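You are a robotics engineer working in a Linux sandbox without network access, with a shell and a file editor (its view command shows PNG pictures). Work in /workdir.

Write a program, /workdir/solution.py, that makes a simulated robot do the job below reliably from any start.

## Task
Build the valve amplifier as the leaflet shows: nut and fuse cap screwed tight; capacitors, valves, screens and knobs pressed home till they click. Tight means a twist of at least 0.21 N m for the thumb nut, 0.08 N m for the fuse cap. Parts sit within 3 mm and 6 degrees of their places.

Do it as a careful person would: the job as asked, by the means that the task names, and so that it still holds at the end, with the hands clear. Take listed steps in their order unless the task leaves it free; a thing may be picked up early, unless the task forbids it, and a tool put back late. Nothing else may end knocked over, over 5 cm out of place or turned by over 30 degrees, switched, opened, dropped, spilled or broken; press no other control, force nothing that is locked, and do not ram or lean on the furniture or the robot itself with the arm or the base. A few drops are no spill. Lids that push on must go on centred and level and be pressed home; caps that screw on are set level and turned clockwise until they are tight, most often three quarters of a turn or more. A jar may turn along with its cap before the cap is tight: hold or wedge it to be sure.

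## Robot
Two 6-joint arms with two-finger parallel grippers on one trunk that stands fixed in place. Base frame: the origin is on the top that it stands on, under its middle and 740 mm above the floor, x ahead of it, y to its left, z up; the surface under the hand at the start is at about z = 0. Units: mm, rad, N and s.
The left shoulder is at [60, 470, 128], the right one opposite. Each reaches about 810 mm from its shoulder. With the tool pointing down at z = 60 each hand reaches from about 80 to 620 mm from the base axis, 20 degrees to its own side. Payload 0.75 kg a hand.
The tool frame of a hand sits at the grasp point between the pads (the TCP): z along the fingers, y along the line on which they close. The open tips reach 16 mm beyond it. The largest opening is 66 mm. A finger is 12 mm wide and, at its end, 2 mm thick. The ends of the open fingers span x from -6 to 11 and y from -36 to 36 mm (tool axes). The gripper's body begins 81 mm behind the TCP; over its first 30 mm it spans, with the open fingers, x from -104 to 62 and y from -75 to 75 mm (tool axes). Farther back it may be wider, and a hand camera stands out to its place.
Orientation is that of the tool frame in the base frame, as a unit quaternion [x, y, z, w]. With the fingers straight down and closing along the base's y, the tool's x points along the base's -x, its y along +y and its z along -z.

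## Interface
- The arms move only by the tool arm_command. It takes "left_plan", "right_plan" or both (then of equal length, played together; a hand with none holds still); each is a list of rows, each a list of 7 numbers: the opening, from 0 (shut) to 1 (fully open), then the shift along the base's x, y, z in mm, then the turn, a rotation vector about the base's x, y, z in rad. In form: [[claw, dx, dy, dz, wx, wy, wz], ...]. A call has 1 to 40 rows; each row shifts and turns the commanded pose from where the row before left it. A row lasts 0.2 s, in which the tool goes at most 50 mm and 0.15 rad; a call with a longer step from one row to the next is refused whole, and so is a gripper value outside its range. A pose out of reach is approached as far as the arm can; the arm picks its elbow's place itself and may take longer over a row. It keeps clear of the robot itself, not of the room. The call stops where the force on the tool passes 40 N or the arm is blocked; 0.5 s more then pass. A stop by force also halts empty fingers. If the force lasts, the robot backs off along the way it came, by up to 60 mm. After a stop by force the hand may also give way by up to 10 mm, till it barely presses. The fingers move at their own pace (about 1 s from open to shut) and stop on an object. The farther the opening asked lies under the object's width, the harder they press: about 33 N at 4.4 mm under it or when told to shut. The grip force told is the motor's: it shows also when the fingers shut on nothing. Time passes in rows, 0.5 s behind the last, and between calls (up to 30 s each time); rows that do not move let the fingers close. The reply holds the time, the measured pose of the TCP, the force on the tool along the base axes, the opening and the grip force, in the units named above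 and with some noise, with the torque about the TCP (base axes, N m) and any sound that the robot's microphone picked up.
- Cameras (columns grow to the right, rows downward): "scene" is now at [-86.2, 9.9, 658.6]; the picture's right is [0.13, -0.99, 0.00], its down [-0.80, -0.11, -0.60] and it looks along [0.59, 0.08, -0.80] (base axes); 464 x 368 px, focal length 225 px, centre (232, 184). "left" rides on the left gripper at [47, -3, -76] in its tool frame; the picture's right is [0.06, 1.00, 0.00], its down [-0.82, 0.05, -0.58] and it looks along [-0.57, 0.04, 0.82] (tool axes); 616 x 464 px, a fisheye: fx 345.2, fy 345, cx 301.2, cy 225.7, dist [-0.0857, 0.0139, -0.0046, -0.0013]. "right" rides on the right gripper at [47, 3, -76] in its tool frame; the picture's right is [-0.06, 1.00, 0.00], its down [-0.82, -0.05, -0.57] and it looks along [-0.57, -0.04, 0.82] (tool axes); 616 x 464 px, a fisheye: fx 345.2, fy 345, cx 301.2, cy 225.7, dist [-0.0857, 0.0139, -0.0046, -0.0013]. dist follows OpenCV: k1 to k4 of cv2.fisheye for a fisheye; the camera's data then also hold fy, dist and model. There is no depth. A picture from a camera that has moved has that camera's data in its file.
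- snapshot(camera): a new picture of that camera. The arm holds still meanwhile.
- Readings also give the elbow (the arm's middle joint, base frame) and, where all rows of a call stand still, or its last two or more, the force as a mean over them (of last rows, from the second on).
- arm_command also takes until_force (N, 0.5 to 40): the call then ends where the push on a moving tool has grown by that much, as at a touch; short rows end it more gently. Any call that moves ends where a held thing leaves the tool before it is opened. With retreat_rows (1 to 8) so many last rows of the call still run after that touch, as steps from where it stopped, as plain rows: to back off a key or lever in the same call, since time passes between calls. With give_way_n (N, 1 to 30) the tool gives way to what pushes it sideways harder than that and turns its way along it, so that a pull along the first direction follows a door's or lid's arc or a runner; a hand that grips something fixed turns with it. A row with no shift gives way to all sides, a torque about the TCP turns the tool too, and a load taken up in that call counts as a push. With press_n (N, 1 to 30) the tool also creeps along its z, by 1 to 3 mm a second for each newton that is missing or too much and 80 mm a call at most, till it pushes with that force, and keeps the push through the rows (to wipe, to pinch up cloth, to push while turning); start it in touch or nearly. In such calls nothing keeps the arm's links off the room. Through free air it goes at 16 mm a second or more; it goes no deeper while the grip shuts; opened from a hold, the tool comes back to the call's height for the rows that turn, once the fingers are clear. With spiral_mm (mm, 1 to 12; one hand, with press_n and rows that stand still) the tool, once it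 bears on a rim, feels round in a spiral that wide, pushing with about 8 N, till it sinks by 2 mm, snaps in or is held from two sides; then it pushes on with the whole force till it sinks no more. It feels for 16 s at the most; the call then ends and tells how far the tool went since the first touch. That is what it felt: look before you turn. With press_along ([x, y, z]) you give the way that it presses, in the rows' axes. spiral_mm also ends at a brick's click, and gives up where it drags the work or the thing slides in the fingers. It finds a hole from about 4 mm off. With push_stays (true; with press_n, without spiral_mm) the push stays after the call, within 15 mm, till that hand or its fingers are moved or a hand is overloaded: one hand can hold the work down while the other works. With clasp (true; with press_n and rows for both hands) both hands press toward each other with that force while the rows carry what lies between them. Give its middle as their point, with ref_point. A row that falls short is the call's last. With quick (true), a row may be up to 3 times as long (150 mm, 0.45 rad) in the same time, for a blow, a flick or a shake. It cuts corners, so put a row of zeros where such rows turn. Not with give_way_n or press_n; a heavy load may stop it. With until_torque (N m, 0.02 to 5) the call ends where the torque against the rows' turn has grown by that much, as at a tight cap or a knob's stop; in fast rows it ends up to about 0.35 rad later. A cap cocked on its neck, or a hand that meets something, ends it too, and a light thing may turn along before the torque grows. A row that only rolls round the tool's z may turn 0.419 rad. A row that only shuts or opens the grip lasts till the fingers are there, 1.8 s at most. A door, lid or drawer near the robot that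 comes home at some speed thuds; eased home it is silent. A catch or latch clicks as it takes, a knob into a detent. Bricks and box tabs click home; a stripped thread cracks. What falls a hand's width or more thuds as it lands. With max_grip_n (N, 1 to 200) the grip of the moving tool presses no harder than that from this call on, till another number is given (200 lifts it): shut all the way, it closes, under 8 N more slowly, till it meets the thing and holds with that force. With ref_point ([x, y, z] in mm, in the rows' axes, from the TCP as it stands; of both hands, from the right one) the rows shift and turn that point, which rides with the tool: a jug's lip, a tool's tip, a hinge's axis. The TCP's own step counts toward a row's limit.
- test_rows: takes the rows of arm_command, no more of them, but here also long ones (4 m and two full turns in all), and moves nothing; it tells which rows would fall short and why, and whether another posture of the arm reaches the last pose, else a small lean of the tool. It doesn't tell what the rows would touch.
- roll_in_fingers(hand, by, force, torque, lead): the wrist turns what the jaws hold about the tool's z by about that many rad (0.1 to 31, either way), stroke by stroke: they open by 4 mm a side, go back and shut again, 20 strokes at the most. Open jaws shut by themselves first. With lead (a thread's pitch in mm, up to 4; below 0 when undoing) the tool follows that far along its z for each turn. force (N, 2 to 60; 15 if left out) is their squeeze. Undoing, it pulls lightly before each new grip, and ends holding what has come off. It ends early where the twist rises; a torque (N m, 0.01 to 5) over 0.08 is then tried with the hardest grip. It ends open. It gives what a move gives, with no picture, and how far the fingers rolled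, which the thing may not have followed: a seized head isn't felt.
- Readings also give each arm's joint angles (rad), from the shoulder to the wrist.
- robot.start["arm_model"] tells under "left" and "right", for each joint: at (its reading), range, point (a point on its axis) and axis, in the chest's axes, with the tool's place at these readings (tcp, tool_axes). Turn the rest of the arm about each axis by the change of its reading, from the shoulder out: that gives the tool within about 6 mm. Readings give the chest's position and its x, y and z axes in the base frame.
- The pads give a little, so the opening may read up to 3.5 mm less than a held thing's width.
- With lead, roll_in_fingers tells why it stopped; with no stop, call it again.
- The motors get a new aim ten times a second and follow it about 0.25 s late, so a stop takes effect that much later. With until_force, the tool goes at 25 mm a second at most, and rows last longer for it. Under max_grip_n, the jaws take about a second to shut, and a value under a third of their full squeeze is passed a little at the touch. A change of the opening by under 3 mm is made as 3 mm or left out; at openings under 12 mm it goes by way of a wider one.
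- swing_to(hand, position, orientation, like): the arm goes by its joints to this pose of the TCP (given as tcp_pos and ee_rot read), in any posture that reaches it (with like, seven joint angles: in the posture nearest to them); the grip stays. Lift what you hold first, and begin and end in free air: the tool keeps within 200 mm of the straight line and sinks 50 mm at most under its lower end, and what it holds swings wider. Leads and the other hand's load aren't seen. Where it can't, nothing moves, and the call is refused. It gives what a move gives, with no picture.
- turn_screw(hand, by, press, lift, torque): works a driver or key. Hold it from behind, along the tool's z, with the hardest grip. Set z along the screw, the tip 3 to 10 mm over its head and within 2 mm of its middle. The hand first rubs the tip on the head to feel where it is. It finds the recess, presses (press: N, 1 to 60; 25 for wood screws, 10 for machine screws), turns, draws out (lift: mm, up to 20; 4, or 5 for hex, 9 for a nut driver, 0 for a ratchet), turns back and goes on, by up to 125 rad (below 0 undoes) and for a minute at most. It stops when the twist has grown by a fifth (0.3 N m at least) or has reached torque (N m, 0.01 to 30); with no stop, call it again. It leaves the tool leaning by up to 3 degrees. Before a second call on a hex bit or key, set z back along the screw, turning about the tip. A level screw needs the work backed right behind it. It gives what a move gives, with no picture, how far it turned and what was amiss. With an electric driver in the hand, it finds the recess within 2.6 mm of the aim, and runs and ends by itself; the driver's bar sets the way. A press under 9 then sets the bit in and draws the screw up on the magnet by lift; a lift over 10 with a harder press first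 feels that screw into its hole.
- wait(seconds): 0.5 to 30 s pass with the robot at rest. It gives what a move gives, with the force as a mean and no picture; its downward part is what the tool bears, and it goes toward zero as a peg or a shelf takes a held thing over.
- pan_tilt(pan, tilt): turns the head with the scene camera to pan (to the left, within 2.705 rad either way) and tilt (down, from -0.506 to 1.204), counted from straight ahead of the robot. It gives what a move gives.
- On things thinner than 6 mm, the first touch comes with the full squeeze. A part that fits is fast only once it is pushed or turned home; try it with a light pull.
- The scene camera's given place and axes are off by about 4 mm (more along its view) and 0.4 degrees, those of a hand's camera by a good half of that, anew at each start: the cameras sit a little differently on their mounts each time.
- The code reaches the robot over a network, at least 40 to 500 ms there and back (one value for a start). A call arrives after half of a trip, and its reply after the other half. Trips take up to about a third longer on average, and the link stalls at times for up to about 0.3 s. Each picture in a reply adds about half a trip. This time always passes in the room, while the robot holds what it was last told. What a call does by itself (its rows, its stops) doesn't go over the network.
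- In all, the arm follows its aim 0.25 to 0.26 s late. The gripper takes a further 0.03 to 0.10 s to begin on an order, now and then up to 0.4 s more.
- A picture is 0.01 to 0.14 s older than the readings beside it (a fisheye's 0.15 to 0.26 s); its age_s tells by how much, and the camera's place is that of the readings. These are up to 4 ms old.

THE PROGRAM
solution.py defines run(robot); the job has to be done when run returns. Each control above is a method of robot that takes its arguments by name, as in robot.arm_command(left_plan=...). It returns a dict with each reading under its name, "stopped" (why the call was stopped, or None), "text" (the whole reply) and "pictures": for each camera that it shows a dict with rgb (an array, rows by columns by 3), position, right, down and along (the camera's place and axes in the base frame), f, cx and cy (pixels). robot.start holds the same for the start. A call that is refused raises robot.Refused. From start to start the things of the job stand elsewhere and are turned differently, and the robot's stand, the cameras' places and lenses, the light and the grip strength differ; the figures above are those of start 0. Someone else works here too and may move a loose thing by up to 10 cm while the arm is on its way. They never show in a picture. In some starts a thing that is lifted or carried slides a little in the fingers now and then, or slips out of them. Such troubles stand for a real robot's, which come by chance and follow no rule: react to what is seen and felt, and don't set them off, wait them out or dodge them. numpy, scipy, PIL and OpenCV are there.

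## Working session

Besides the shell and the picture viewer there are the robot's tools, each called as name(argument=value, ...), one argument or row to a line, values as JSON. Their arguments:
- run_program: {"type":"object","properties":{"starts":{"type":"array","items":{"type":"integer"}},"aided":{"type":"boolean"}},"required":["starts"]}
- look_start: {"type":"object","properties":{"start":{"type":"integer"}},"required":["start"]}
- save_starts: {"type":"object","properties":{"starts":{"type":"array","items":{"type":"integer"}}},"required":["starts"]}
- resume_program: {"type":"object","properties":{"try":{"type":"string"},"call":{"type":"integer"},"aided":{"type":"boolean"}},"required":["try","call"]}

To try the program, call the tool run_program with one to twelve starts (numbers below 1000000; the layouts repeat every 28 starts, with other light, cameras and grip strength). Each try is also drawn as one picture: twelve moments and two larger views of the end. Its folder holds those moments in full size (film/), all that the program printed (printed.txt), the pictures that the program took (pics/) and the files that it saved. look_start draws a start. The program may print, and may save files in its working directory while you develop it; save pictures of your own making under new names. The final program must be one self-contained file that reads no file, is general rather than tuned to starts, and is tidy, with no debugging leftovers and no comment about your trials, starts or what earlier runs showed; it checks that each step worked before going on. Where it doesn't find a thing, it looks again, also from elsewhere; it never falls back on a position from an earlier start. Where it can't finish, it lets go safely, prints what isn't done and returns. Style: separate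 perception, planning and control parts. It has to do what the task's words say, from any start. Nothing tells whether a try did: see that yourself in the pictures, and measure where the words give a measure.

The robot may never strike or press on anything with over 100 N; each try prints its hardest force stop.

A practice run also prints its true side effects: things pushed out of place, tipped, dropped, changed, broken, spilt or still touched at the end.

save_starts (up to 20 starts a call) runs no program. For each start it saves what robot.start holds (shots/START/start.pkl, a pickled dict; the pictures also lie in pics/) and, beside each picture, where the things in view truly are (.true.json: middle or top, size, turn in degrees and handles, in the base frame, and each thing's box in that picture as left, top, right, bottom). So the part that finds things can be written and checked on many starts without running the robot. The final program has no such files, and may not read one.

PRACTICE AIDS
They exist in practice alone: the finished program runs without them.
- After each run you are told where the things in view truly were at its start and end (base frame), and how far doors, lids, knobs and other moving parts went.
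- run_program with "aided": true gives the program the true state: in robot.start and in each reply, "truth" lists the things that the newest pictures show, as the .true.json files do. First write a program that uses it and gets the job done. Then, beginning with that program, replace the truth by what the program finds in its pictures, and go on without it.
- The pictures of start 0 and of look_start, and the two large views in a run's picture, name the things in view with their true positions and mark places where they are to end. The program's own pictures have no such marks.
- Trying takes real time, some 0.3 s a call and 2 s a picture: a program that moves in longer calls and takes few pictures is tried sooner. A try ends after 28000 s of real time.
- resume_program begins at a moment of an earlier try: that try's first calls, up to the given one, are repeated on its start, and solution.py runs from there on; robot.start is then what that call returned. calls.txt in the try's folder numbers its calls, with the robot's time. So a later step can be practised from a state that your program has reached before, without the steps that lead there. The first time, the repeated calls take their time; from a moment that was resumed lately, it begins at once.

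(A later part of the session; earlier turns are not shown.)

```bash
cd /workdir; ls; ls dev dev/src; wc -l dev/src/*
```

```text
dev
pics
runs
shots
solution.py
start0
v
dev:
L7.pkl
P2.pkl
P3a.pkl
P3b.pkl
V0.pkl
V1.pkl
V2.pkl
an1.py
an2.py
an3.py
an4.py
an5.py
an6.py
an7.py
build.py
dbg.py
e1.py
e2.py
e3.py
e4.py
e5.py
e_cal.py
exp_base.py
fing.pkl
fing.py
fit2.py
fitmodel.py
kin0.py
lib.py
o0.txt
o1.txt
scene7.pkl
sfm.py
shots.py
src
stock_008_start0.pkl
stock_008_start12.pkl
stock_008_start25.pkl
stock_009_start1.pkl
stock_009_start15.pkl
stock_009_start18.pkl
stock_009_start19.pkl
stock_009_start2.pkl
stock_009_start22.pkl
stock_009_start23.pkl
stock_009_start27.pkl
stock_009_start7.pkl
stock_009_start9.pkl
t1.py
t10.py
t11.py
t12.py
t13.py
t14.py
t15.py
t16.py
t17.py
t18.py
t19.py
t2.py
t20.py
t21.py
t22.py
t23.py
t24.py
t24_0.txt
t24_1.txt
t25.py
t26.py
t27.py
t28.py
t29.py
t3.py
t30.py
t31.py
t32.py
t33.py
t34.py
t35.py
t4.py
t5.py
t6.py
t7.py
t8.py
t9.py
tones.pkl
tools.py

dev/src:
00_head.py
05_kit.py
06_parts.py
10_geometry.py
20_pictures.py
22_chassis.py
24_table.py
26_parts.py
30_room.py
32_moves.py
40_hand.py
50_scout.py
60_handling.py
70_build.py
    8 dev/src/00_head.py
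   21 dev/src/05_kit.py
  138 dev/src/06_parts.py
  146 dev/src/10_geometry.py
  182 dev/src/20_pictures.py
  219 dev/src/22_chassis.py
   25 dev/src/24_table.py
  258 dev/src/26_parts.py
  189 dev/src/30_room.py
  174 dev/src/32_moves.py
  198 dev/src/40_hand.py
  144 dev/src/50_scout.py
  145 dev/src/60_handling.py
   61 dev/src/70_build.py
 1908 total
```

```bash
cd /workdir/dev/src; cat 00_head.py 05_kit.py 06_parts.py 10_geometry.py
```

```text
"""Builds the valve amplifier as its leaflet shows."""
import math
from dataclasses import dataclass, field
from functools import cached_property, lru_cache

import cv2
import numpy as np
from scipy.spatial.transform import Rotation


# =====================================================================================================
# The kit and the hands (mm). The chassis frame has x from V1 to V6, y towards the back, z up from the table.
# =====================================================================================================

DECK = 40.0
DECK_HALF = (160.0, 100.0)
RIM = 9.0
BOLT, BOLT_TOP, PAD_RADIUS = (-108.0, 60.0), 92.0, 30.5
FUSE_HOLDER, HOLDER_TOP = (117.5, 62.0), 58.0
VALVE_RINGS = {"V1": (-134.0, -6.0, 12.0, 14.9), "V2": (-80.0, -6.0, 9.4, 12.0), "V3": (-28.0, -6.0, 9.4, 12.0),
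               "V4": (24.0, -6.0, 9.4, 12.0), "V5": (79.0, -6.0, 13.9, 16.9), "V6": (135.0, -6.0, 13.9, 16.9)}
CLIP_RINGS = {"C1": (-20.0, 62.0, 16.5), "C2": (45.0, 62.0, 16.5)}
DIALS, DIAL_RADIUS, SHAFT_TOP = {"GAIN": (-70.0, -66.0), "TONE": (0.0, -66.0), "LEVEL": (70.0, -66.0)}, 17.0, 52.0
LEAFLET_SIZE, LEAFLET_LEAN = (420.0, 300.0), math.radians(30)

SIDES = ("left", "right")
MAX_GAP = 66.0
CAMERA_MOUNTS = {"left": ((-28.10, -26.45, 83.60), (47.0, -2.8, -75.75)),
                 "right": ((-26.88, -28.53, 90.17), (47.0, 2.8, -75.75))}

(PLAIN, WARM, WOOD, BLUE, GREEN, RED, ORANGE, YELLOW, BRASS, BAND, GREY, DARK, SHADE, LIT, SMOKY, SILVER,
 MIRROR, METAL, GLASS) = range(19)
STANDING, LYING, UPSIDE_DOWN = "standing", "lying", "upside down"


@dataclass(frozen=True)
class Kind:
    """A kind of part: a body of revolution that is built of cylinders (from, to, radius, look), foot first."""

    name: str
    height: float
    radius: float
    key: int
    usually: str
    pieces: tuple
    upright: tuple = ()

    def guise(self, standing):
        """The look that it is first spotted by, and its pieces; a standing valve shows mainly its silvered dome."""
        return (SILVER, self.upright) if standing and self.upright else (self.key, self.pieces)


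def valve(name, height, radius, colour, base, plate):
    dome = height - 0.5 * radius
    return Kind(name, height, radius, colour, LYING,
                ((0, 16, base, colour), (2, 5, base + 0.05, BAND if colour == SMOKY else PLAIN), (16, height - 9, plate, SMOKY),
                 (height - 9, height - 3, plate, PLAIN), (18, height - 2, radius, GLASS)),
                ((0, 5, base, PLAIN), (5, 16, base, SHADE if colour == SMOKY else colour), (16, dome - 4, radius, PLAIN),
                 (dome - 1, dome + 1, 0.83 * radius, SILVER)))


def knob(name, colour):
    return Kind(name, 19.5, 11.6, colour, STANDING, ((0, 14.5, 11.6, SHADE), (14.5, 19.5, 11.5, colour), (19, 19.6, 2.5, LIT)))


TRANSFORMER = Kind("ring transformer", 30, 29, ORANGE, STANDING,
                   ((0, 30, 28.4, ORANGE), (10, 20, 29, PLAIN), (-0.1, 30.1, 3.1, SHADE)))
DISC = Kind("clamp disc", 11, 24, GREY, STANDING, ((0, 3, 24, METAL), (3, 11, 10.8, METAL), (-0.1, 11.1, 3.1, SHADE)))
NUT = Kind("thumb nut", 14, 14, YELLOW, STANDING, ((0, 14, 13.8, BRASS), (-0.1, 14.1, 2.8, SHADE)))
FUSE = Kind("fuse", 32, 3.2, GREY, STANDING, ((0, 32, 3.15, METAL), (6, 26, 3.2, GREY)))
FUSE_CAP = Kind("fuse cap", 27, 11, SMOKY, STANDING, ((0, 27, 11, DARK), (26, 27.1, 7.3, GREY)))
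CAPACITOR = Kind("capacitor", 46, 15, BLUE, LYING, ((0, 45.6, 15, BLUE), (45, 46, 12, METAL)))
SCREEN = Kind("valve screen", 52, 14.5, GREY, LYING, ((0, 52, 14.5, METAL), (-0.1, 1, 12.5, DARK), (51, 52.1, 4.5, DARK)))
GREEN_VALVE = valve("green valve", 46, 10, GREEN, 9.0, 6.0)
RED_VALVE = valve("red valve", 62, 13, RED, 11.4, 7.5)
BLACK_VALVE = valve("black valve", 80, 15.5, SMOKY, 13.4, 9.5)
RED_KNOB, BLUE_KNOB, YELLOW_KNOB = knob("red knob", RED), knob("blue knob", BLUE), knob("yellow knob", YELLOW)
FUSE_STAND = Kind("fuse stand", 36, 15, GREY, STANDING,
                  ((0, 14.9, 15, PLAIN), (14, 15, 14, MIRROR), (15, 35.5, 3.2, PLAIN), (35.5, 36, 3.15, GREY)))
STAND_TOP, FUSE_IN_STAND = 15.0, 4.0
EMPTY_STAND = Kind("empty fuse stand", STAND_TOP, 15, PLAIN, STANDING, ())
TUBES = (CAPACITOR, SCREEN)
KIT = {TRANSFORMER: 1, DISC: 1, NUT: 1, FUSE_STAND: 1, FUSE_CAP: 1, CAPACITOR: 2, GREEN_VALVE: 3, SCREEN: 3,
       RED_VALVE: 1, BLACK_VALVE: 2, RED_KNOB: 1, BLUE_KNOB: 1, YELLOW_KNOB: 1}


@dataclass(eq=False)
class Part:
    """A part's pose, with how well it fits the pictures, how much of it they show and how sure its way round is."""

    kind: Kind
    foot: np.ndarray
    axis: np.ndarray
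    fit: float = 0.0
    view: float = 0.0
    way_round: float = 0.0

    @property
    def middle(self):
        return self.foot + self.axis * self.kind.height / 2

    @property
    def state(self):
        return STANDING if self.axis[2] > 0.7 else UPSIDE_DOWN if self.axis[2] < -0.7 else LYING

    @property
    def heading(self):
        return math.atan2(self.axis[1], self.axis[0])

    @property
    def level(self):
        """The height of what it rests on."""
        return self.middle[2] - (self.kind.radius if self.state == LYING else self.kind.height / 2)

    @property
    def core(self):
        """Points along its axis that lie a radius or more from its ends."""
        return self.middle + np.linspace(-1, 1, 5)[:, None] * self.axis * max(self.kind.height / 2 - self.kind.radius, 0)

    @property
    def frame(self):
        """A frame at its foot with z along its axis; if it lies, x points straight down."""
        first, second = square_to(self.axis)
        return pose(np.column_stack([second, -first, self.axis]), self.foot)

    def reversed(self):
        return Part(self.kind, self.foot + self.axis * self.kind.height, -self.axis, self.fit, self.view, -self.way_round)

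    def cylinders(self):
        """Rows of middle, axis, radius and half height."""
        kind = self.kind
        pieces = kind.pieces if kind in (DISC, FUSE_STAND) else [(0, kind.height, kind.radius, PLAIN)]
        return [(*(self.foot + self.axis * (low + high) / 2), *self.axis, radius, (high - low) / 2) for low, high, radius, _ in pieces]


SLIDE, PRESS, SCREW = "slide", "press", "screw"


@dataclass(frozen=True)
class Seat:
    """A step of the leaflet: a part's place on the chassis, and the heights of its foot at the entry and at home."""

    name: str
    kind: Kind
    at: tuple
    entry: float
    home: float
    way: str
    torque: float = 0.0

    def frame(self, chassis, height):
        return shifted(chassis, chassis[:3, :3] @ [*self.at[:2], height])


STEPS = (
    Seat("transformer", TRANSFORMER, BOLT, BOLT_TOP, DECK, SLIDE),
    Seat("clamp disc", DISC, BOLT, BOLT_TOP, DECK + 30, SLIDE),
    Seat("thumb nut", NUT, BOLT, BOLT_TOP, DECK + 41, SCREW, 0.21),
    Seat("fuse", FUSE, FUSE_HOLDER, HOLDER_TOP, DECK, SLIDE),
    Seat("fuse cap", FUSE_CAP, FUSE_HOLDER, DECK + 32, DECK + 10, SCREW, 0.08),
    *(Seat(name, CAPACITOR, CLIP_RINGS[name], DECK + RIM, DECK, PRESS) for name in ("C1", "C2")),
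    *(Seat(name, GREEN_VALVE, VALVE_RINGS[name], DECK + RIM, DECK, PRESS) for name in ("V2", "V3", "V4")),
    *(Seat("screen " + name, SCREEN, VALVE_RINGS[name], DECK + 46, DECK, PRESS) for name in ("V2", "V3", "V4")),
    Seat("V1", RED_VALVE, VALVE_RINGS["V1"], DECK + RIM, DECK, PRESS),
    *(Seat(name, BLACK_VALVE, VALVE_RINGS[name], DECK + RIM, DECK, PRESS) for name in ("V5", "V6")),
    *(Seat(name, kind, DIALS[name], SHAFT_TOP, DECK + 1, PRESS)
      for name, kind in (("GAIN", RED_KNOB), ("TONE", BLUE_KNOB), ("LEVEL", YELLOW_KNOB))))


# =====================================================================================================
# Geometry
# =====================================================================================================

UP = np.array([0.0, 0.0, 1.0])


def unit(v):
    return v / np.maximum(np.linalg.norm(v, axis=-1, keepdims=True), 1e-12)


def heading(angle):
    return np.array([math.cos(angle), math.sin(angle), 0.0])


def rotation(vector):
    return cv2.Rodrigues(np.asarray(vector, float))[0]


def rotation_vector(matrix):
    return Rotation.from_matrix(matrix).as_rotvec()


def turn_between(a, b):
    """The rotation vector that takes the unit vector a to the unit vector b."""
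    axis = np.cross(a, b)
    return unit(axis) * math.atan2(np.linalg.norm(axis), a @ b)


def pose(rot=None, place=(0, 0, 0)):
    result = np.eye(4)
    if rot is not None:
        result[:3, :3] = rot
    result[:3, 3] = place
    return result


def inverse(frame):
    return pose(frame[:3, :3].T, -frame[:3, :3].T @ frame[:3, 3])


def carry(frame, points):
    return np.asarray(points, float) @ frame[:3, :3].T + frame[:3, 3]


def nudged(frame, step):
    """The frame shifted by step[:3] and turned about its own origin by step[3:], both in the outer axes."""
    return pose(rotation(step[3:]) @ frame[:3, :3], frame[:3, 3] + step[:3])


def shifted(frames, shift):
    result = frames.copy()
    result[..., :3, 3] += shift
    return result


def step_between(start, end):
    return np.r_[end[:3, 3] - start[:3, 3], rotation_vector(end[:3, :3] @ start[:3, :3].T)]


def square_to(axis):
    """Two unit vectors at right angles to the axis and to each other."""
    first = unit(np.cross(axis, [1.0, 0, 0] if abs(axis[2]) > 0.7 else UP))
    return first, np.cross(axis, first)


def hand_turn(azimuth, lean=0.0):
    """Tool axes with the fingers down, the camera's side towards the azimuth, the tips leant that way."""
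    side = heading(azimuth)
    x = side * math.cos(lean) + UP * math.sin(lean)
    z = side * math.sin(lean) - UP * math.cos(lean)
    return np.column_stack([x, np.cross(z, x), z])


class Kinematics:
    """An arm of ideal build: its six joint angles and its tool pose."""

    UPPER_ARM = (59.55, 300.0)
    FOREARM = 300.0
    HAND = 199.7
    LOW = np.array([-3.05, -1.81, 0.035, -3.05, -1.83, -3.05])
    HIGH = np.array([3.05, 1.22, 3.10, 3.05, 2.199, 3.05])
    FLANGE = np.array([[0, 0, 1.0], [0, 1, 0], [-1, 0, 0]])

    def __init__(self, side):
        self.sign = 1 if side == "left" else -1
        self.shoulder = np.array([60.0, 470.0 * self.sign, 128.0])

    def chain(self, q):
        """The tool pose, with a point on each joint's axis and the axes."""
        s = self.sign
        axes = np.array([[0, 0, -s], [0, 1, 0], [0, 1, 0], [-s, 0, 0], [0, 1, 0], [-s, 0, 0]], float)
        links = ([0, 0, 0], [self.UPPER_ARM[0], 0, self.UPPER_ARM[1]], [self.FOREARM, 0, 0],
                 [0, 0, 0], [0, 0, 0], [self.HAND, 0, 0])
        rot, place, points = np.eye(3), self.shoulder, np.zeros((6, 3))
        for i, angle in enumerate(q - np.array([0, 0, math.pi / 2, 0, 0, 0])):
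            turn = rotation(axes[i] * angle)
            points[i], axes[i] = place, rot @ axes[i]
            rot = rot @ turn
            place = place + rot @ links[i]
        return pose(rot @ self.FLANGE, place), points, axes

    def forward(self, q):
        return self.chain(q)[0]

    def refine(self, q, place):
        """Sharpens coarse joint readings by the finer reading of the tool's place."""
        tool, points, axes = self.chain(q)
        slopes = np.cross(axes, tool[:3, 3] - points)
        return q + slopes @ np.linalg.solve(slopes.T @ slopes + 150 ** 2 * np.eye(3), place - tool[:3, 3])

    def wrist(self, tools):
        return tools[..., :3, 3] - self.HAND * tools[..., :3, 2] - self.shoulder

    def solve(self, tools):
        """The joint angles for tool poses, elbow up and wrist unflipped; NaN where they are too far."""
        x, y, z = np.moveaxis(self.wrist(tools), -1, 0)
        upper, span = math.hypot(*self.UPPER_ARM), np.sqrt(x * x + y * y + z * z)
        span = np.where((100 < span) & (span < upper + self.FOREARM), span, np.nan)
        bend, azimuth = math.atan2(*self.UPPER_ARM), np.arctan2(y, x)
        q2 = np.arctan2(np.hypot(x, y), z) - np.arccos((upper ** 2 + span ** 2 - self.FOREARM ** 2) / (2 * upper * span)) - bend
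        q3 = math.pi - np.arccos((upper ** 2 + self.FOREARM ** 2 - span ** 2) / (2 * upper * self.FOREARM)) + bend
        c, s, level, rise = np.cos(azimuth), np.sin(azimuth), np.sin(q2 + q3), np.cos(q2 + q3)
        forearm = np.array([[c * level, s * level, rise], [-s, c, 0 * c], [-c * rise, -s * rise, level]])
        m = np.moveaxis(forearm, (0, 1), (-2, -1)) @ tools[..., :3, :3] @ self.FLANGE.T
        roll, spin = np.arctan2(m[..., 1, 0], -m[..., 2, 0]), np.arctan2(m[..., 0, 1], m[..., 0, 2])
        pitch = np.arccos(np.clip(m[..., 0, 0], -1, 1))
        return np.stack([-self.sign * azimuth, q2, q3, -self.sign * roll, pitch, -self.sign * spin], -1)

    def ease(self, tools):
        """How many rad the poses leave to spare from every limit and from a straight wrist or elbow; below 0: too few."""
        q, wrist = self.solve(tools), self.wrist(tools)
        spare = np.minimum(q - self.LOW - [0.17, 0.17, 0.46, 0.17, 2.18, 0.17], self.HIGH - q - [0.17, 0.1, 0.1, 0.17, 0.12, 0.17])
        return np.nan_to_num(np.minimum(spare.min(-1), np.hypot(wrist[..., 0], wrist[..., 1]) / 110 - 1), nan=-1.0)

    def weight_torques(self, tool, points, axes):
        """What the links' weight asks of each joint, in N m."""
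        masses = ((0.3 * points[1] + 0.7 * points[2], 0.79, 2), (0.6 * points[2] + 0.4 * points[4], 0.74, 3),
                  (0.55 * points[4] + 0.45 * tool[:3, 3], 0.75, 6))
        torques = np.zeros(6)
        for place, mass, joints in masses:
            arm = (place - points[:joints]) * 9.81e-3 * mass
            torques[:joints] += axes[:joints, 1] * arm[:, 0] - axes[:joints, 0] * arm[:, 1]
        return torques
```

```bash
cd /workdir/dev/src; cat 20_pictures.py 22_chassis.py 24_table.py
```

```text
# =====================================================================================================
# Perception: pictures
# =====================================================================================================

FINGER_EDGES = np.array([[[9.0, 3.4, 13.5], [16.0, 17.6, -21.0]],       # front; y counts from the gripping face
                         [[7.0, -0.1, 15.7], [0.5, -0.1, 15.8]],        # tip
                         [[-2.5, 0.2, 12.3], [-22.0, 5.35, -45.0]]])    # back
FINGER_OUTLINE = np.array([[8.6, -0.1, 15.7], [-1.3, -0.1, 15.8], [-12.8, 2.9, -18.0], [-24.3, 5.9, -51.7],
                           [-30.0, 3.0, -80.0], [10.0, 45.0, -80.0], [30.0, 36.0, -51.0], [29.5, 20.0, -49.5],
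                           [16.0, 17.6, -21.0], [8.6, 2.5, 15.7]])


class Picture:
    """A camera's picture, with the camera's pose in the base frame as well as it is known."""

    def __init__(self, data, place):
        self.rgb = np.ascontiguousarray(data["rgb"], np.uint8)
        self.place = place
        self.taken = None
        self.focal = np.array([data["f"], data.get("fy", data["f"])], float)
        self.centre = np.array([data["cx"], data["cy"]], float)
        self.lens = np.array(data["dist"], float) if data.get("model") == "fisheye" else None
        self.blocked = np.zeros(self.rgb.shape[:2], np.uint8)
        if self.lens is not None:
            self.blocked[:] = 1
            cv2.circle(self.blocked, tuple(self.centre.astype(int)), int(0.885 * self.focal[0]), 0, -1)

    @property
    def eye(self):
        return self.place[:3, 3]

    @property
    @lru_cache(maxsize=1)
    def smooth(self):
        return cv2.GaussianBlur(self.rgb.astype(np.float32), (0, 0), 0.8) + 8

    @cached_property
    def margin(self):
        """The blocked pixels, with those near them and near the border."""
        return cv2.dilate(self.blocked, np.ones((41, 41)), borderType=cv2.BORDER_CONSTANT, borderValue=1)

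    def bent(self, angle):
        a, k = angle * angle, self.lens
        return angle * (1 + a * (k[0] + a * (k[1] + a * (k[2] + a * k[3]))))

    def pixels(self, local):
        """Where points given in the camera's axes show."""
        if self.lens is None:
            return local[..., :2] / np.maximum(local[..., 2:], 1e-3) * self.focal + self.centre
        off = np.hypot(local[..., 0], local[..., 1]) + 1e-9
        angle = np.arctan2(off, local[..., 2])
        radius = self.bent(np.minimum(angle, 1.2)) + np.maximum(angle - 1.2, 0)
        return local[..., :2] * (radius / off)[..., None] * self.focal + self.centre

    def project(self, points, place=None):
        place = self.place if place is None else place
        return self.pixels((points - place[:3, 3]) @ place[:3, :3])

    def rays(self, pixels):
        flat = (np.asarray(pixels, float) - self.centre) / self.focal
        if self.lens is None:
            return unit(np.concatenate([flat, np.ones_like(flat[..., :1])], -1)) @ self.place[:3, :3].T
        radius = np.linalg.norm(flat, axis=-1, keepdims=True) + 1e-12
        angles = np.linspace(0, 1.25, 500)
        angle = np.interp(radius, self.bent(angles), angles)
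        return np.concatenate([flat * np.sin(angle) / radius, np.cos(angle)], -1) @ self.place[:3, :3].T

    def on_level(self, pixels, height):
        """The points at that height which the pixels show."""
        rays = self.rays(pixels)
        return self.eye + rays * (height - self.eye[2]) / np.minimum(rays[..., 2:], -0.02)

    def sees(self, points, blocked=None):
        return sample(self.blocked if blocked is None else blocked, self.project(points), 1) == 0

    def block_fingers(self, tool, gap):
        for side in (-1, 1):
            ring = (FINGER_OUTLINE + [0, gap / 2, 0]) * [1, side, 1]
            dense = np.concatenate([np.linspace(a, b, 6) for a, b in zip(ring, np.roll(ring, -1, 0))])
            outline = np.round(self.project(carry(tool, dense))).astype(np.int32)
            cv2.fillPoly(self.blocked, [outline], 1)
            cv2.polylines(self.blocked, [outline], True, 1, 5)

    def behind(self, cylinders):
        """The blocked pixels, with those that these cylinders cover."""
        blocked = self.blocked.copy()
        angles = np.arange(12)[:, None] * math.pi / 6
        for *middle, ax, ay, az, radius, half in cylinders:
            axis = np.array([ax, ay, az])
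            first, second = square_to(axis)
            ring = middle + (radius + 1.5) * (np.cos(angles) * first + np.sin(angles) * second)
            corners = self.project(np.r_[ring + axis * half, ring - axis * half])
            cv2.fillConvexPoly(blocked, cv2.convexHull(np.round(corners).astype(np.int32)), 1)
        return blocked


def sample(image, pixels, outside=0):
    """The image's values at pixel positions of any shape."""
    flat = np.asarray(pixels, np.float32).reshape(-1, 2)
    count = len(flat)
    rows = np.zeros((count // 1024 + 1, 1024, 2), np.float32)
    rows.reshape(-1, 2)[:count] = flat
    kind = cv2.INTER_NEAREST if image.dtype == np.uint8 else cv2.INTER_LINEAR
    values = cv2.remap(image, rows, None, kind, borderValue=(outside,) * 4)
    return values.reshape((-1,) + image.shape[2:])[:count].reshape(pixels.shape[:-1] + image.shape[2:])


class Scan:
    """Short lines across the edges that a model predicts, on which the real edges are looked for."""

    STEP = 0.25

    def __init__(self, pixels, along, towards, reach, blocked):
        across = unit(np.stack([-along[:, 1], along[:, 0]], 1))
        self.across = across * np.where((across * towards).sum(1) < 0, -1, 1)[:, None]
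        self.pixels = pixels
        self.offsets = np.arange(-reach, reach + 0.01, self.STEP)
        self.free = sample(blocked, self.line(0), 1) == 0

    def line(self, shift):
        return self.pixels[:, None] + (self.offsets + shift)[None, :, None] * self.across[:, None]

    def rise(self, image, width=0.75):
        return sample(image, self.line(width)) - sample(image, self.line(-width))

    def ridge(self, image):
        return sample(image, self.line(0)) - (sample(image, self.line(-2)) + sample(image, self.line(2))) / 2

    def peaks(self, response, least):
        """The best place on each line, and whether it is a clear peak in free view."""
        best = np.where(self.free, response, -np.inf).argmax(1)
        rows, inner = np.arange(len(best)), np.clip(best, 1, len(self.offsets) - 2)
        good = (best == inner) & (response[rows, best] > least) & self.free[rows, inner - 1] & self.free[rows, inner + 1]
        return self.pixels + self.offsets[best][:, None] * self.across, good


def robust_fit(misses, start, spread, tolerance, rounds=4):
    """Minimises misses(x), in pixels and with outliers, near x = 0; returns x and the data's information."""
    x = np.array(start, float)
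    for _ in range(rounds):
        miss = misses(x)
        slopes = np.array([(misses(x + d) - miss) / d.sum() for d in np.diag(np.minimum(spread, 1) * 1e-3)])
        weighted = slopes / (1 + (miss / tolerance) ** 2) / tolerance ** 2
        information = weighted @ slopes.T
        x -= np.linalg.solve(information + np.diag(spread ** -2.0), weighted @ miss + x / spread ** 2)
    return x, information


def camera_seat(pictures, mount):
    """Where a hand's camera truly sits, from the outline of the open fingers in several of its pictures."""
    image, picture = sum(p.smooth.max(-1) / np.median(p.smooth.max(-1)) for p in pictures) / len(pictures), pictures[0]
    points, along, outward = [], [], []
    for side in (-1, 1):
        for (a, b), out in zip(FINGER_EDGES, ([1, 0, 0], [0, -1, 0], [0, -1, 0])):
            count = 8 if np.linalg.norm(b - a) < 10 else 16
            points += list((np.linspace(a, b, count) + [0, MAX_GAP / 2, 0]) * [1, side, 1])
            along += [unit(b - a) * [1, side, 1]] * count
            outward += [np.array(out) * [1, side, 1]] * count
    points, along, outward = np.array(points), np.array(along), np.array(outward)
    shift, spread = np.zeros(6), np.array([2.0] * 3 + [0.002] * 3)
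    for reach in (26, 14, 7, 4, 2):
        place = nudged(mount, shift)
        pixels = picture.project(points, place)
        scan = Scan(pixels, picture.project(points + 0.1 * along, place) - pixels,
                    picture.project(points + 0.1 * outward, place) - pixels, reach, np.zeros_like(picture.blocked))
        found, good = scan.peaks(scan.rise(image), 0.03)
        shift, _ = robust_fit(lambda x: ((picture.project(points, nudged(mount, x)) - found) * scan.across).sum(1)[good],
                              shift, spread, max(0.5, reach / 4))
    return nudged(mount, shift) if good.mean() > 0.5 else None


def climb(score, guesses, spread, rounds=4, count=480):
    """Random search: keeps the best guesses and scatters new ones ever closer around them."""
    random = np.random.default_rng(0)
    for _ in range(rounds):
        best = guesses[np.argsort(-score(guesses))[:3 + count // 50]]
        guesses = np.r_[best, np.resize(best, (count, len(spread))) + random.normal(size=(count, len(spread))) * spread]
        spread = spread * 0.45
    scores = score(guesses)
    return guesses[scores.argmax()], scores.max()


# =====================================================================================================
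# Perception: the chassis, which is also the target that the arms are calibrated on
# =====================================================================================================

class ChassisMarks:
    """The chassis's outline, pad, rings and dial dots as short edge pieces, in the chassis frame."""

    BORDER, RING_EDGE, THIN_RING, DOT = range(4)

    def __init__(self):
        rows = []
        hx, hy = DECK_HALF[0] - 0.6, DECK_HALF[1] - 0.6
        for s in (-1, 1):
            rows += [([x, s * hy, DECK], [0, s, 0], self.BORDER, "edge") for x in np.arange(-156, 157, 6.0)]
            rows += [([s * hx, y, DECK], [s, 0, 0], self.BORDER, "edge") for y in np.arange(-96, 97, 6.0)]
        for n in (heading(a) for a in np.arange(24) * math.pi / 12):
            rows.append((np.r_[BOLT, DECK] + PAD_RADIUS * n, -n, self.BORDER, "BOLT"))
            for name, (x, y, inner, outer) in VALVE_RINGS.items():
                rows.append((np.array([x, y, DECK + RIM]) + inner * n, n, self.RING_EDGE, name))
                rows.append((np.array([x, y, DECK + RIM]) + outer * n, -n, self.RING_EDGE, name))
            for name, (x, y, radius) in CLIP_RINGS.items():
                rows.append((np.array([x, y, DECK + RIM]) + radius * n, n, self.THIN_RING, name))
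        for x, y in DIALS.values():
            for angle in np.radians(np.linspace(-45, 225, 11)):
                place = np.array([x, y, DECK]) + DIAL_RADIUS * heading(angle)
                rows += [(place, n, self.DOT, "dial") for n in ([1, 0, 0], [0, 1, 0])]
        self.points, self.normals = (np.array([row[i] for row in rows], float) for i in (0, 1))
        self.kinds, self.owners = (np.array([row[i] for row in rows]) for i in (2, 3))


MARKS = ChassisMarks()


def blueness(picture):
    return np.log(picture.smooth[..., 2] / picture.smooth[..., 0])


def chassis_likeness(picture, blur):
    """A function that scores many camera poses (chassis frame) by how well the chassis would fit the picture."""
    free = 1 - picture.blocked.astype(np.float32)
    blue = cv2.GaussianBlur(np.clip(blueness(picture) * 5, -1, 1) * free, (0, 0), blur)
    light = np.log(picture.smooth.mean(-1))
    size = 2 * int(5 * blur) + 3
    spots = np.clip(light - cv2.medianBlur(np.uint8(light * 40), size) / 40, 0, 0.6).astype(np.float32)
    spots *= free * (cv2.blur(blue, (size, size)) > 0.2)
    spots = cv2.GaussianBlur(spots, (0, 0), blur) - cv2.GaussianBlur(spots, (0, 0), 4 * blur)
    edge, rings = np.flatnonzero(MARKS.owners == "edge")[::3], np.flatnonzero(np.isin(MARKS.kinds, (1, 2)))[::5]
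    points = np.r_[MARKS.points[edge] - 5 * MARKS.normals[edge], MARKS.points[edge] + 5 * MARKS.normals[edge],
                   MARKS.points[rings]]

    def score(rots, eyes):
        pixels = picture.pixels((points[None] - eyes[:, None]) @ rots)
        sides = sample(blue, pixels[:, :2 * len(edge)])
        return (sides[:, :len(edge)].sum(1) - sides[:, len(edge):].sum(1)
                + 10 * sample(spots, pixels[:, 2 * len(edge):]).sum(1))
    return score


def find_chassis(picture):
    """The chassis frame from a picture of the whole table, or None."""
    likeness = chassis_likeness(picture, 1.0)

    def score(guesses):
        back = Rotation.from_rotvec(-guesses[:, 2:] * UP).as_matrix()
        eyes = picture.eye - np.c_[guesses[:, :2], np.zeros(len(guesses))]
        return likeness(back @ picture.place[:3, :3], np.einsum("nij,nj->ni", back, eyes))

    grid = np.stack(np.meshgrid(np.arange(60, 620, 4.0), np.arange(-450, 550, 4.0), [DECK], indexing="ij"), -1)[:, :, 0]
    blue = (sample(blueness(picture), picture.project(grid), -1) > 0.12).astype(np.float32)
    middle = grid[np.unravel_index(cv2.GaussianBlur(blue, (0, 0), 20).argmax(), blue.shape)][:2]
    random = np.random.default_rng(0)
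    guesses = np.c_[middle + random.normal(size=(6000, 2)) * 22, random.uniform(0, math.pi, 6000)]
    first, _ = climb(score, guesses, np.array([8, 8, 0.06]))
    results = [climb(score, (first + [0, 0, half])[None], np.array([3, 3, 0.02])) for half in (0, math.pi)]
    (x, y, yaw), value = max(results, key=lambda result: result[1])
    return pose(rotation(UP * yaw), [x, y, 0]) if value > 45 else None


def search_chassis(picture, camera):
    """The camera's pose in the chassis frame from a guess that may be many degrees off."""
    likeness = chassis_likeness(picture, 3.0)

    def score(guesses):
        return likeness(Rotation.from_rotvec(guesses[:, :3]).as_matrix() @ camera[:3, :3],
                        camera[:3, 3] + guesses[:, 3:] * camera[:3, 2])

    spread = np.array([0.08, 0.08, 0.08, 8.0])
    best, _ = climb(score, np.random.default_rng(0).normal(size=(3000, 4)) * spread, 0.4 * spread)
    return nudged(camera, np.r_[best[3] * camera[:3, 2], best[:3]])


def track_chassis(picture, camera, blocked, hidden, reaches, spread):
    """Refines the camera's pose in the chassis frame on the chassis's edges.

    Returns the pose, its information matrix and the share of the marks in view that fit it.
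    """
    keep = ~np.isin(MARKS.owners, list(hidden))
    points, normals, kinds = MARKS.points[keep], MARKS.normals[keep], MARKS.kinds[keep]
    blue, light = blueness(picture), picture.smooth.mean(-1)
    step, information, fitting, expected = np.zeros(6), np.zeros((6, 6)), 0, 0
    for reach in reaches:
        place = nudged(camera, step)
        pixels = picture.project(points, place)
        towards = picture.project(points + 0.1 * normals, place) - pixels
        scan = Scan(pixels, picture.project(points + 0.1 * np.cross(normals, UP), place) - pixels, towards, reach, blocked)
        facing = (unit(place[:3, 3] - points) * normals).sum(1)
        usable = scan.free.all(1) & (np.linalg.norm(towards, axis=1) > 0.05) & ((kinds != MARKS.RING_EDGE) | (facing > -0.03))
        if usable.sum() < 25:
            return camera, information, 0.0
        level = np.median(sample(light, pixels[usable]))
        response = np.select([kinds[:, None] == MARKS.BORDER, kinds[:, None] == MARKS.RING_EDGE],
                             [-3 * scan.rise(blue, 0.5), scan.rise(light, 0.5) / level], scan.ridge(light) / level)
        found, good = scan.peaks(response, 0.1)
        good &= usable

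        def misses(x):
            return ((picture.project(points[good], nudged(camera, x)) - found[good]) * scan.across[good]).sum(1)

        if good.sum() < 20:
            return camera, information, 0.0
        step, information = robust_fit(misses, step, spread, max(0.5, reach / 4), 3)
        fitting, expected = (np.abs(misses(step)) < 0.8).sum(), usable.sum()
    return nudged(camera, step), information, fitting / expected


class Calibration:
    """The arms' joint errors and the chassis's place, fitted to every sighting of the chassis so far."""

    PER_ARM = 22
    SPREAD = np.array([0.06] * 6 + [0.006] * 4 + [0.008] * 6 + [1.0] * 3 + [0.003] * 3)
    USUAL = np.array([1.0, 0.3, 1.3, 0.0, 1.5, 0.0])
    UNMODELLED = np.array([0.5] * 3 + [0.0022] * 3)

    def __init__(self):
        self.arms = {side: Kinematics(side) for side in SIDES}
        self.mounts = {side: pose(rotation(np.radians(turn)), place) for side, (turn, place) in CAMERA_MOUNTS.items()}
        self.errors = {side: np.zeros(self.PER_ARM) for side in SIDES}
        self.chassis_guesses, self.chassis_places, self.sightings = [], [], []
        self.covariance = None

    @property
    def chassis(self):
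        return self.chassis_frame(self.chassis_places[-1])

    @staticmethod
    def chassis_frame(place):
        return pose(rotation(UP * place[2]), [place[0], place[1], 0])

    def new_chassis_place(self, frame):
        place = np.array([frame[0, 3], frame[1, 3], math.atan2(frame[1, 0], frame[0, 0])])
        self.chassis_guesses.append(place)
        self.chassis_places.append(place.copy())

    def error_terms(self, side, q):
        """How each fitted number turns the joints at this posture: zero offsets, sag, scale."""
        torques = self.arms[side].weight_torques(*self.arms[side].chain(q))
        return np.c_[np.eye(6), np.diag(torques)[:, 1:5], np.diag(q - self.USUAL)]

    def true_joints(self, side, read):
        return read + self.error_terms(side, read) @ self.errors[side][:16]

    def read_joints(self, side, true):
        read = true
        for _ in range(2):
            read = read + true - self.true_joints(side, read)
        return read

    def mount(self, side):
        return nudged(self.mounts[side], self.errors[side][16:] * [0, 0, 0, 1, 1, 1])

    def tool(self, side, read):
        return self.arms[side].forward(self.true_joints(side, read))

    def add(self, side, read, camera, information):
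        """Takes in one sighting: the camera's pose in the chassis frame at these joint readings."""
        noise = np.linalg.inv(0.25 * information + 1e-6 * np.eye(6)) + np.diag(self.UNMODELLED ** 2)
        self.sightings.append((side, read, self.error_terms(side, read), camera, np.linalg.inv(noise),
                               len(self.chassis_places) - 1))
        for _ in range(3 if len(self.sightings) < 12 else 1):
            self.refit()

    def camera_slopes(self, side, read, terms):
        """The camera's fitted pose, and how it shifts and turns with each of that arm's numbers."""
        tool, points, axes = self.arms[side].chain(read + terms @ self.errors[side][:16])
        camera = tool @ nudged(self.mounts[side], self.errors[side][16:])
        joints = np.r_[np.cross(axes, camera[:3, 3] - points).T, axes.T] @ terms
        return camera, np.c_[joints, np.kron(np.eye(2), tool[:3, :3])]

    def worth(self, side, read):
        """How much a sighting at this posture would tell."""
        slopes = self.camera_slopes(side, read, self.error_terms(side, read))[1] / self.UNMODELLED[:, None]
        own = slice(self.PER_ARM * SIDES.index(side), self.PER_ARM * (SIDES.index(side) + 1))
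        return np.linalg.slogdet(np.eye(6) + slopes @ self.covariance[own, own] @ slopes.T / 2)[1]

    def refit(self):
        n = self.PER_ARM
        spread = np.r_[self.SPREAD, self.SPREAD, np.tile([8.0, 8.0, 0.03], len(self.chassis_places))]
        normal = np.diag(spread ** -2.0)
        pull = -normal @ np.r_[self.errors["left"], self.errors["right"],
                               (np.array(self.chassis_places) - self.chassis_guesses).ravel()]
        for side, read, terms, seen, weight, epoch in self.sightings:
            slopes, first, column = np.zeros((6, len(spread))), n * SIDES.index(side), 2 * n + 3 * epoch
            camera, slopes[:, first:first + n] = self.camera_slopes(side, read, terms)
            chassis = self.chassis_frame(self.chassis_places[epoch])
            slopes[0, column] = slopes[1, column + 1] = -1
            slopes[:, column + 2] = -np.r_[np.cross(UP, camera[:3, 3] - chassis[:3, 3]), UP]
            slopes = np.kron(np.eye(2), chassis[:3, :3].T) @ slopes
            miss = step_between(inverse(chassis) @ camera, seen)
            trust = 1.0 if len(self.sightings) < 8 else 1 / (1 + miss @ weight @ miss / 40)
            normal += trust * slopes.T @ weight @ slopes
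            pull += trust * slopes.T @ weight @ miss
        self.covariance = np.linalg.inv(normal)
        change = self.covariance @ pull
        for i, side in enumerate(SIDES):
            self.errors[side] += change[n * i:n * i + n]
        for i, place in enumerate(self.chassis_places):
            place += change[2 * n + 3 * i:2 * n + 3 * i + 3]


# =====================================================================================================
# Perception: the leaflet and the bare table
# =====================================================================================================

def find_leaflet(picture, chassis):
    """The frame of the leaflet's lower edge (x towards its back), which stands behind the chassis."""
    width, height = LEAFLET_SIZE
    across, up = np.linspace(-width / 2, width / 2, 30), np.linspace(0, height, 20)
    border = np.array([(y, h, 0, s) for y in across for h, s in ((0, -1), (height, 1))]
                      + [(s * width / 2, h, s, 0) for h in up for s in (-1, 1)])
    flat = np.r_[border[:, :2] - 5 * border[:, 2:], border[:, :2] + 7 * border[:, 2:]]
    points = np.c_[flat[:, 1] * math.sin(LEAFLET_LEAN), flat[:, 0], flat[:, 1] * math.cos(LEAFLET_LEAN)]
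    white = np.log(cv2.dilate(picture.smooth.min(-1), np.ones((2, 2))))

    def score(guesses):
        turned = points @ Rotation.from_rotvec(-guesses[:, 2:] * UP).as_matrix()
        sides = sample(white, picture.project(turned + np.c_[guesses[:, :2], np.zeros(len(guesses))][:, None]))
        return np.clip(sides[:, :len(border)] - sides[:, len(border):], -0.3, 0.3).sum(1)

    middle = np.array([530.0, chassis[1, 3], 0.0])
    guesses = middle + np.random.default_rng(0).uniform(-1, 1, (8000, 3)) * [130, 220, 0.2]
    (x, y, yaw), _ = climb(score, guesses, np.array([8, 12, 0.03]))
    return pose(rotation(UP * yaw), [x, y, 0])
```

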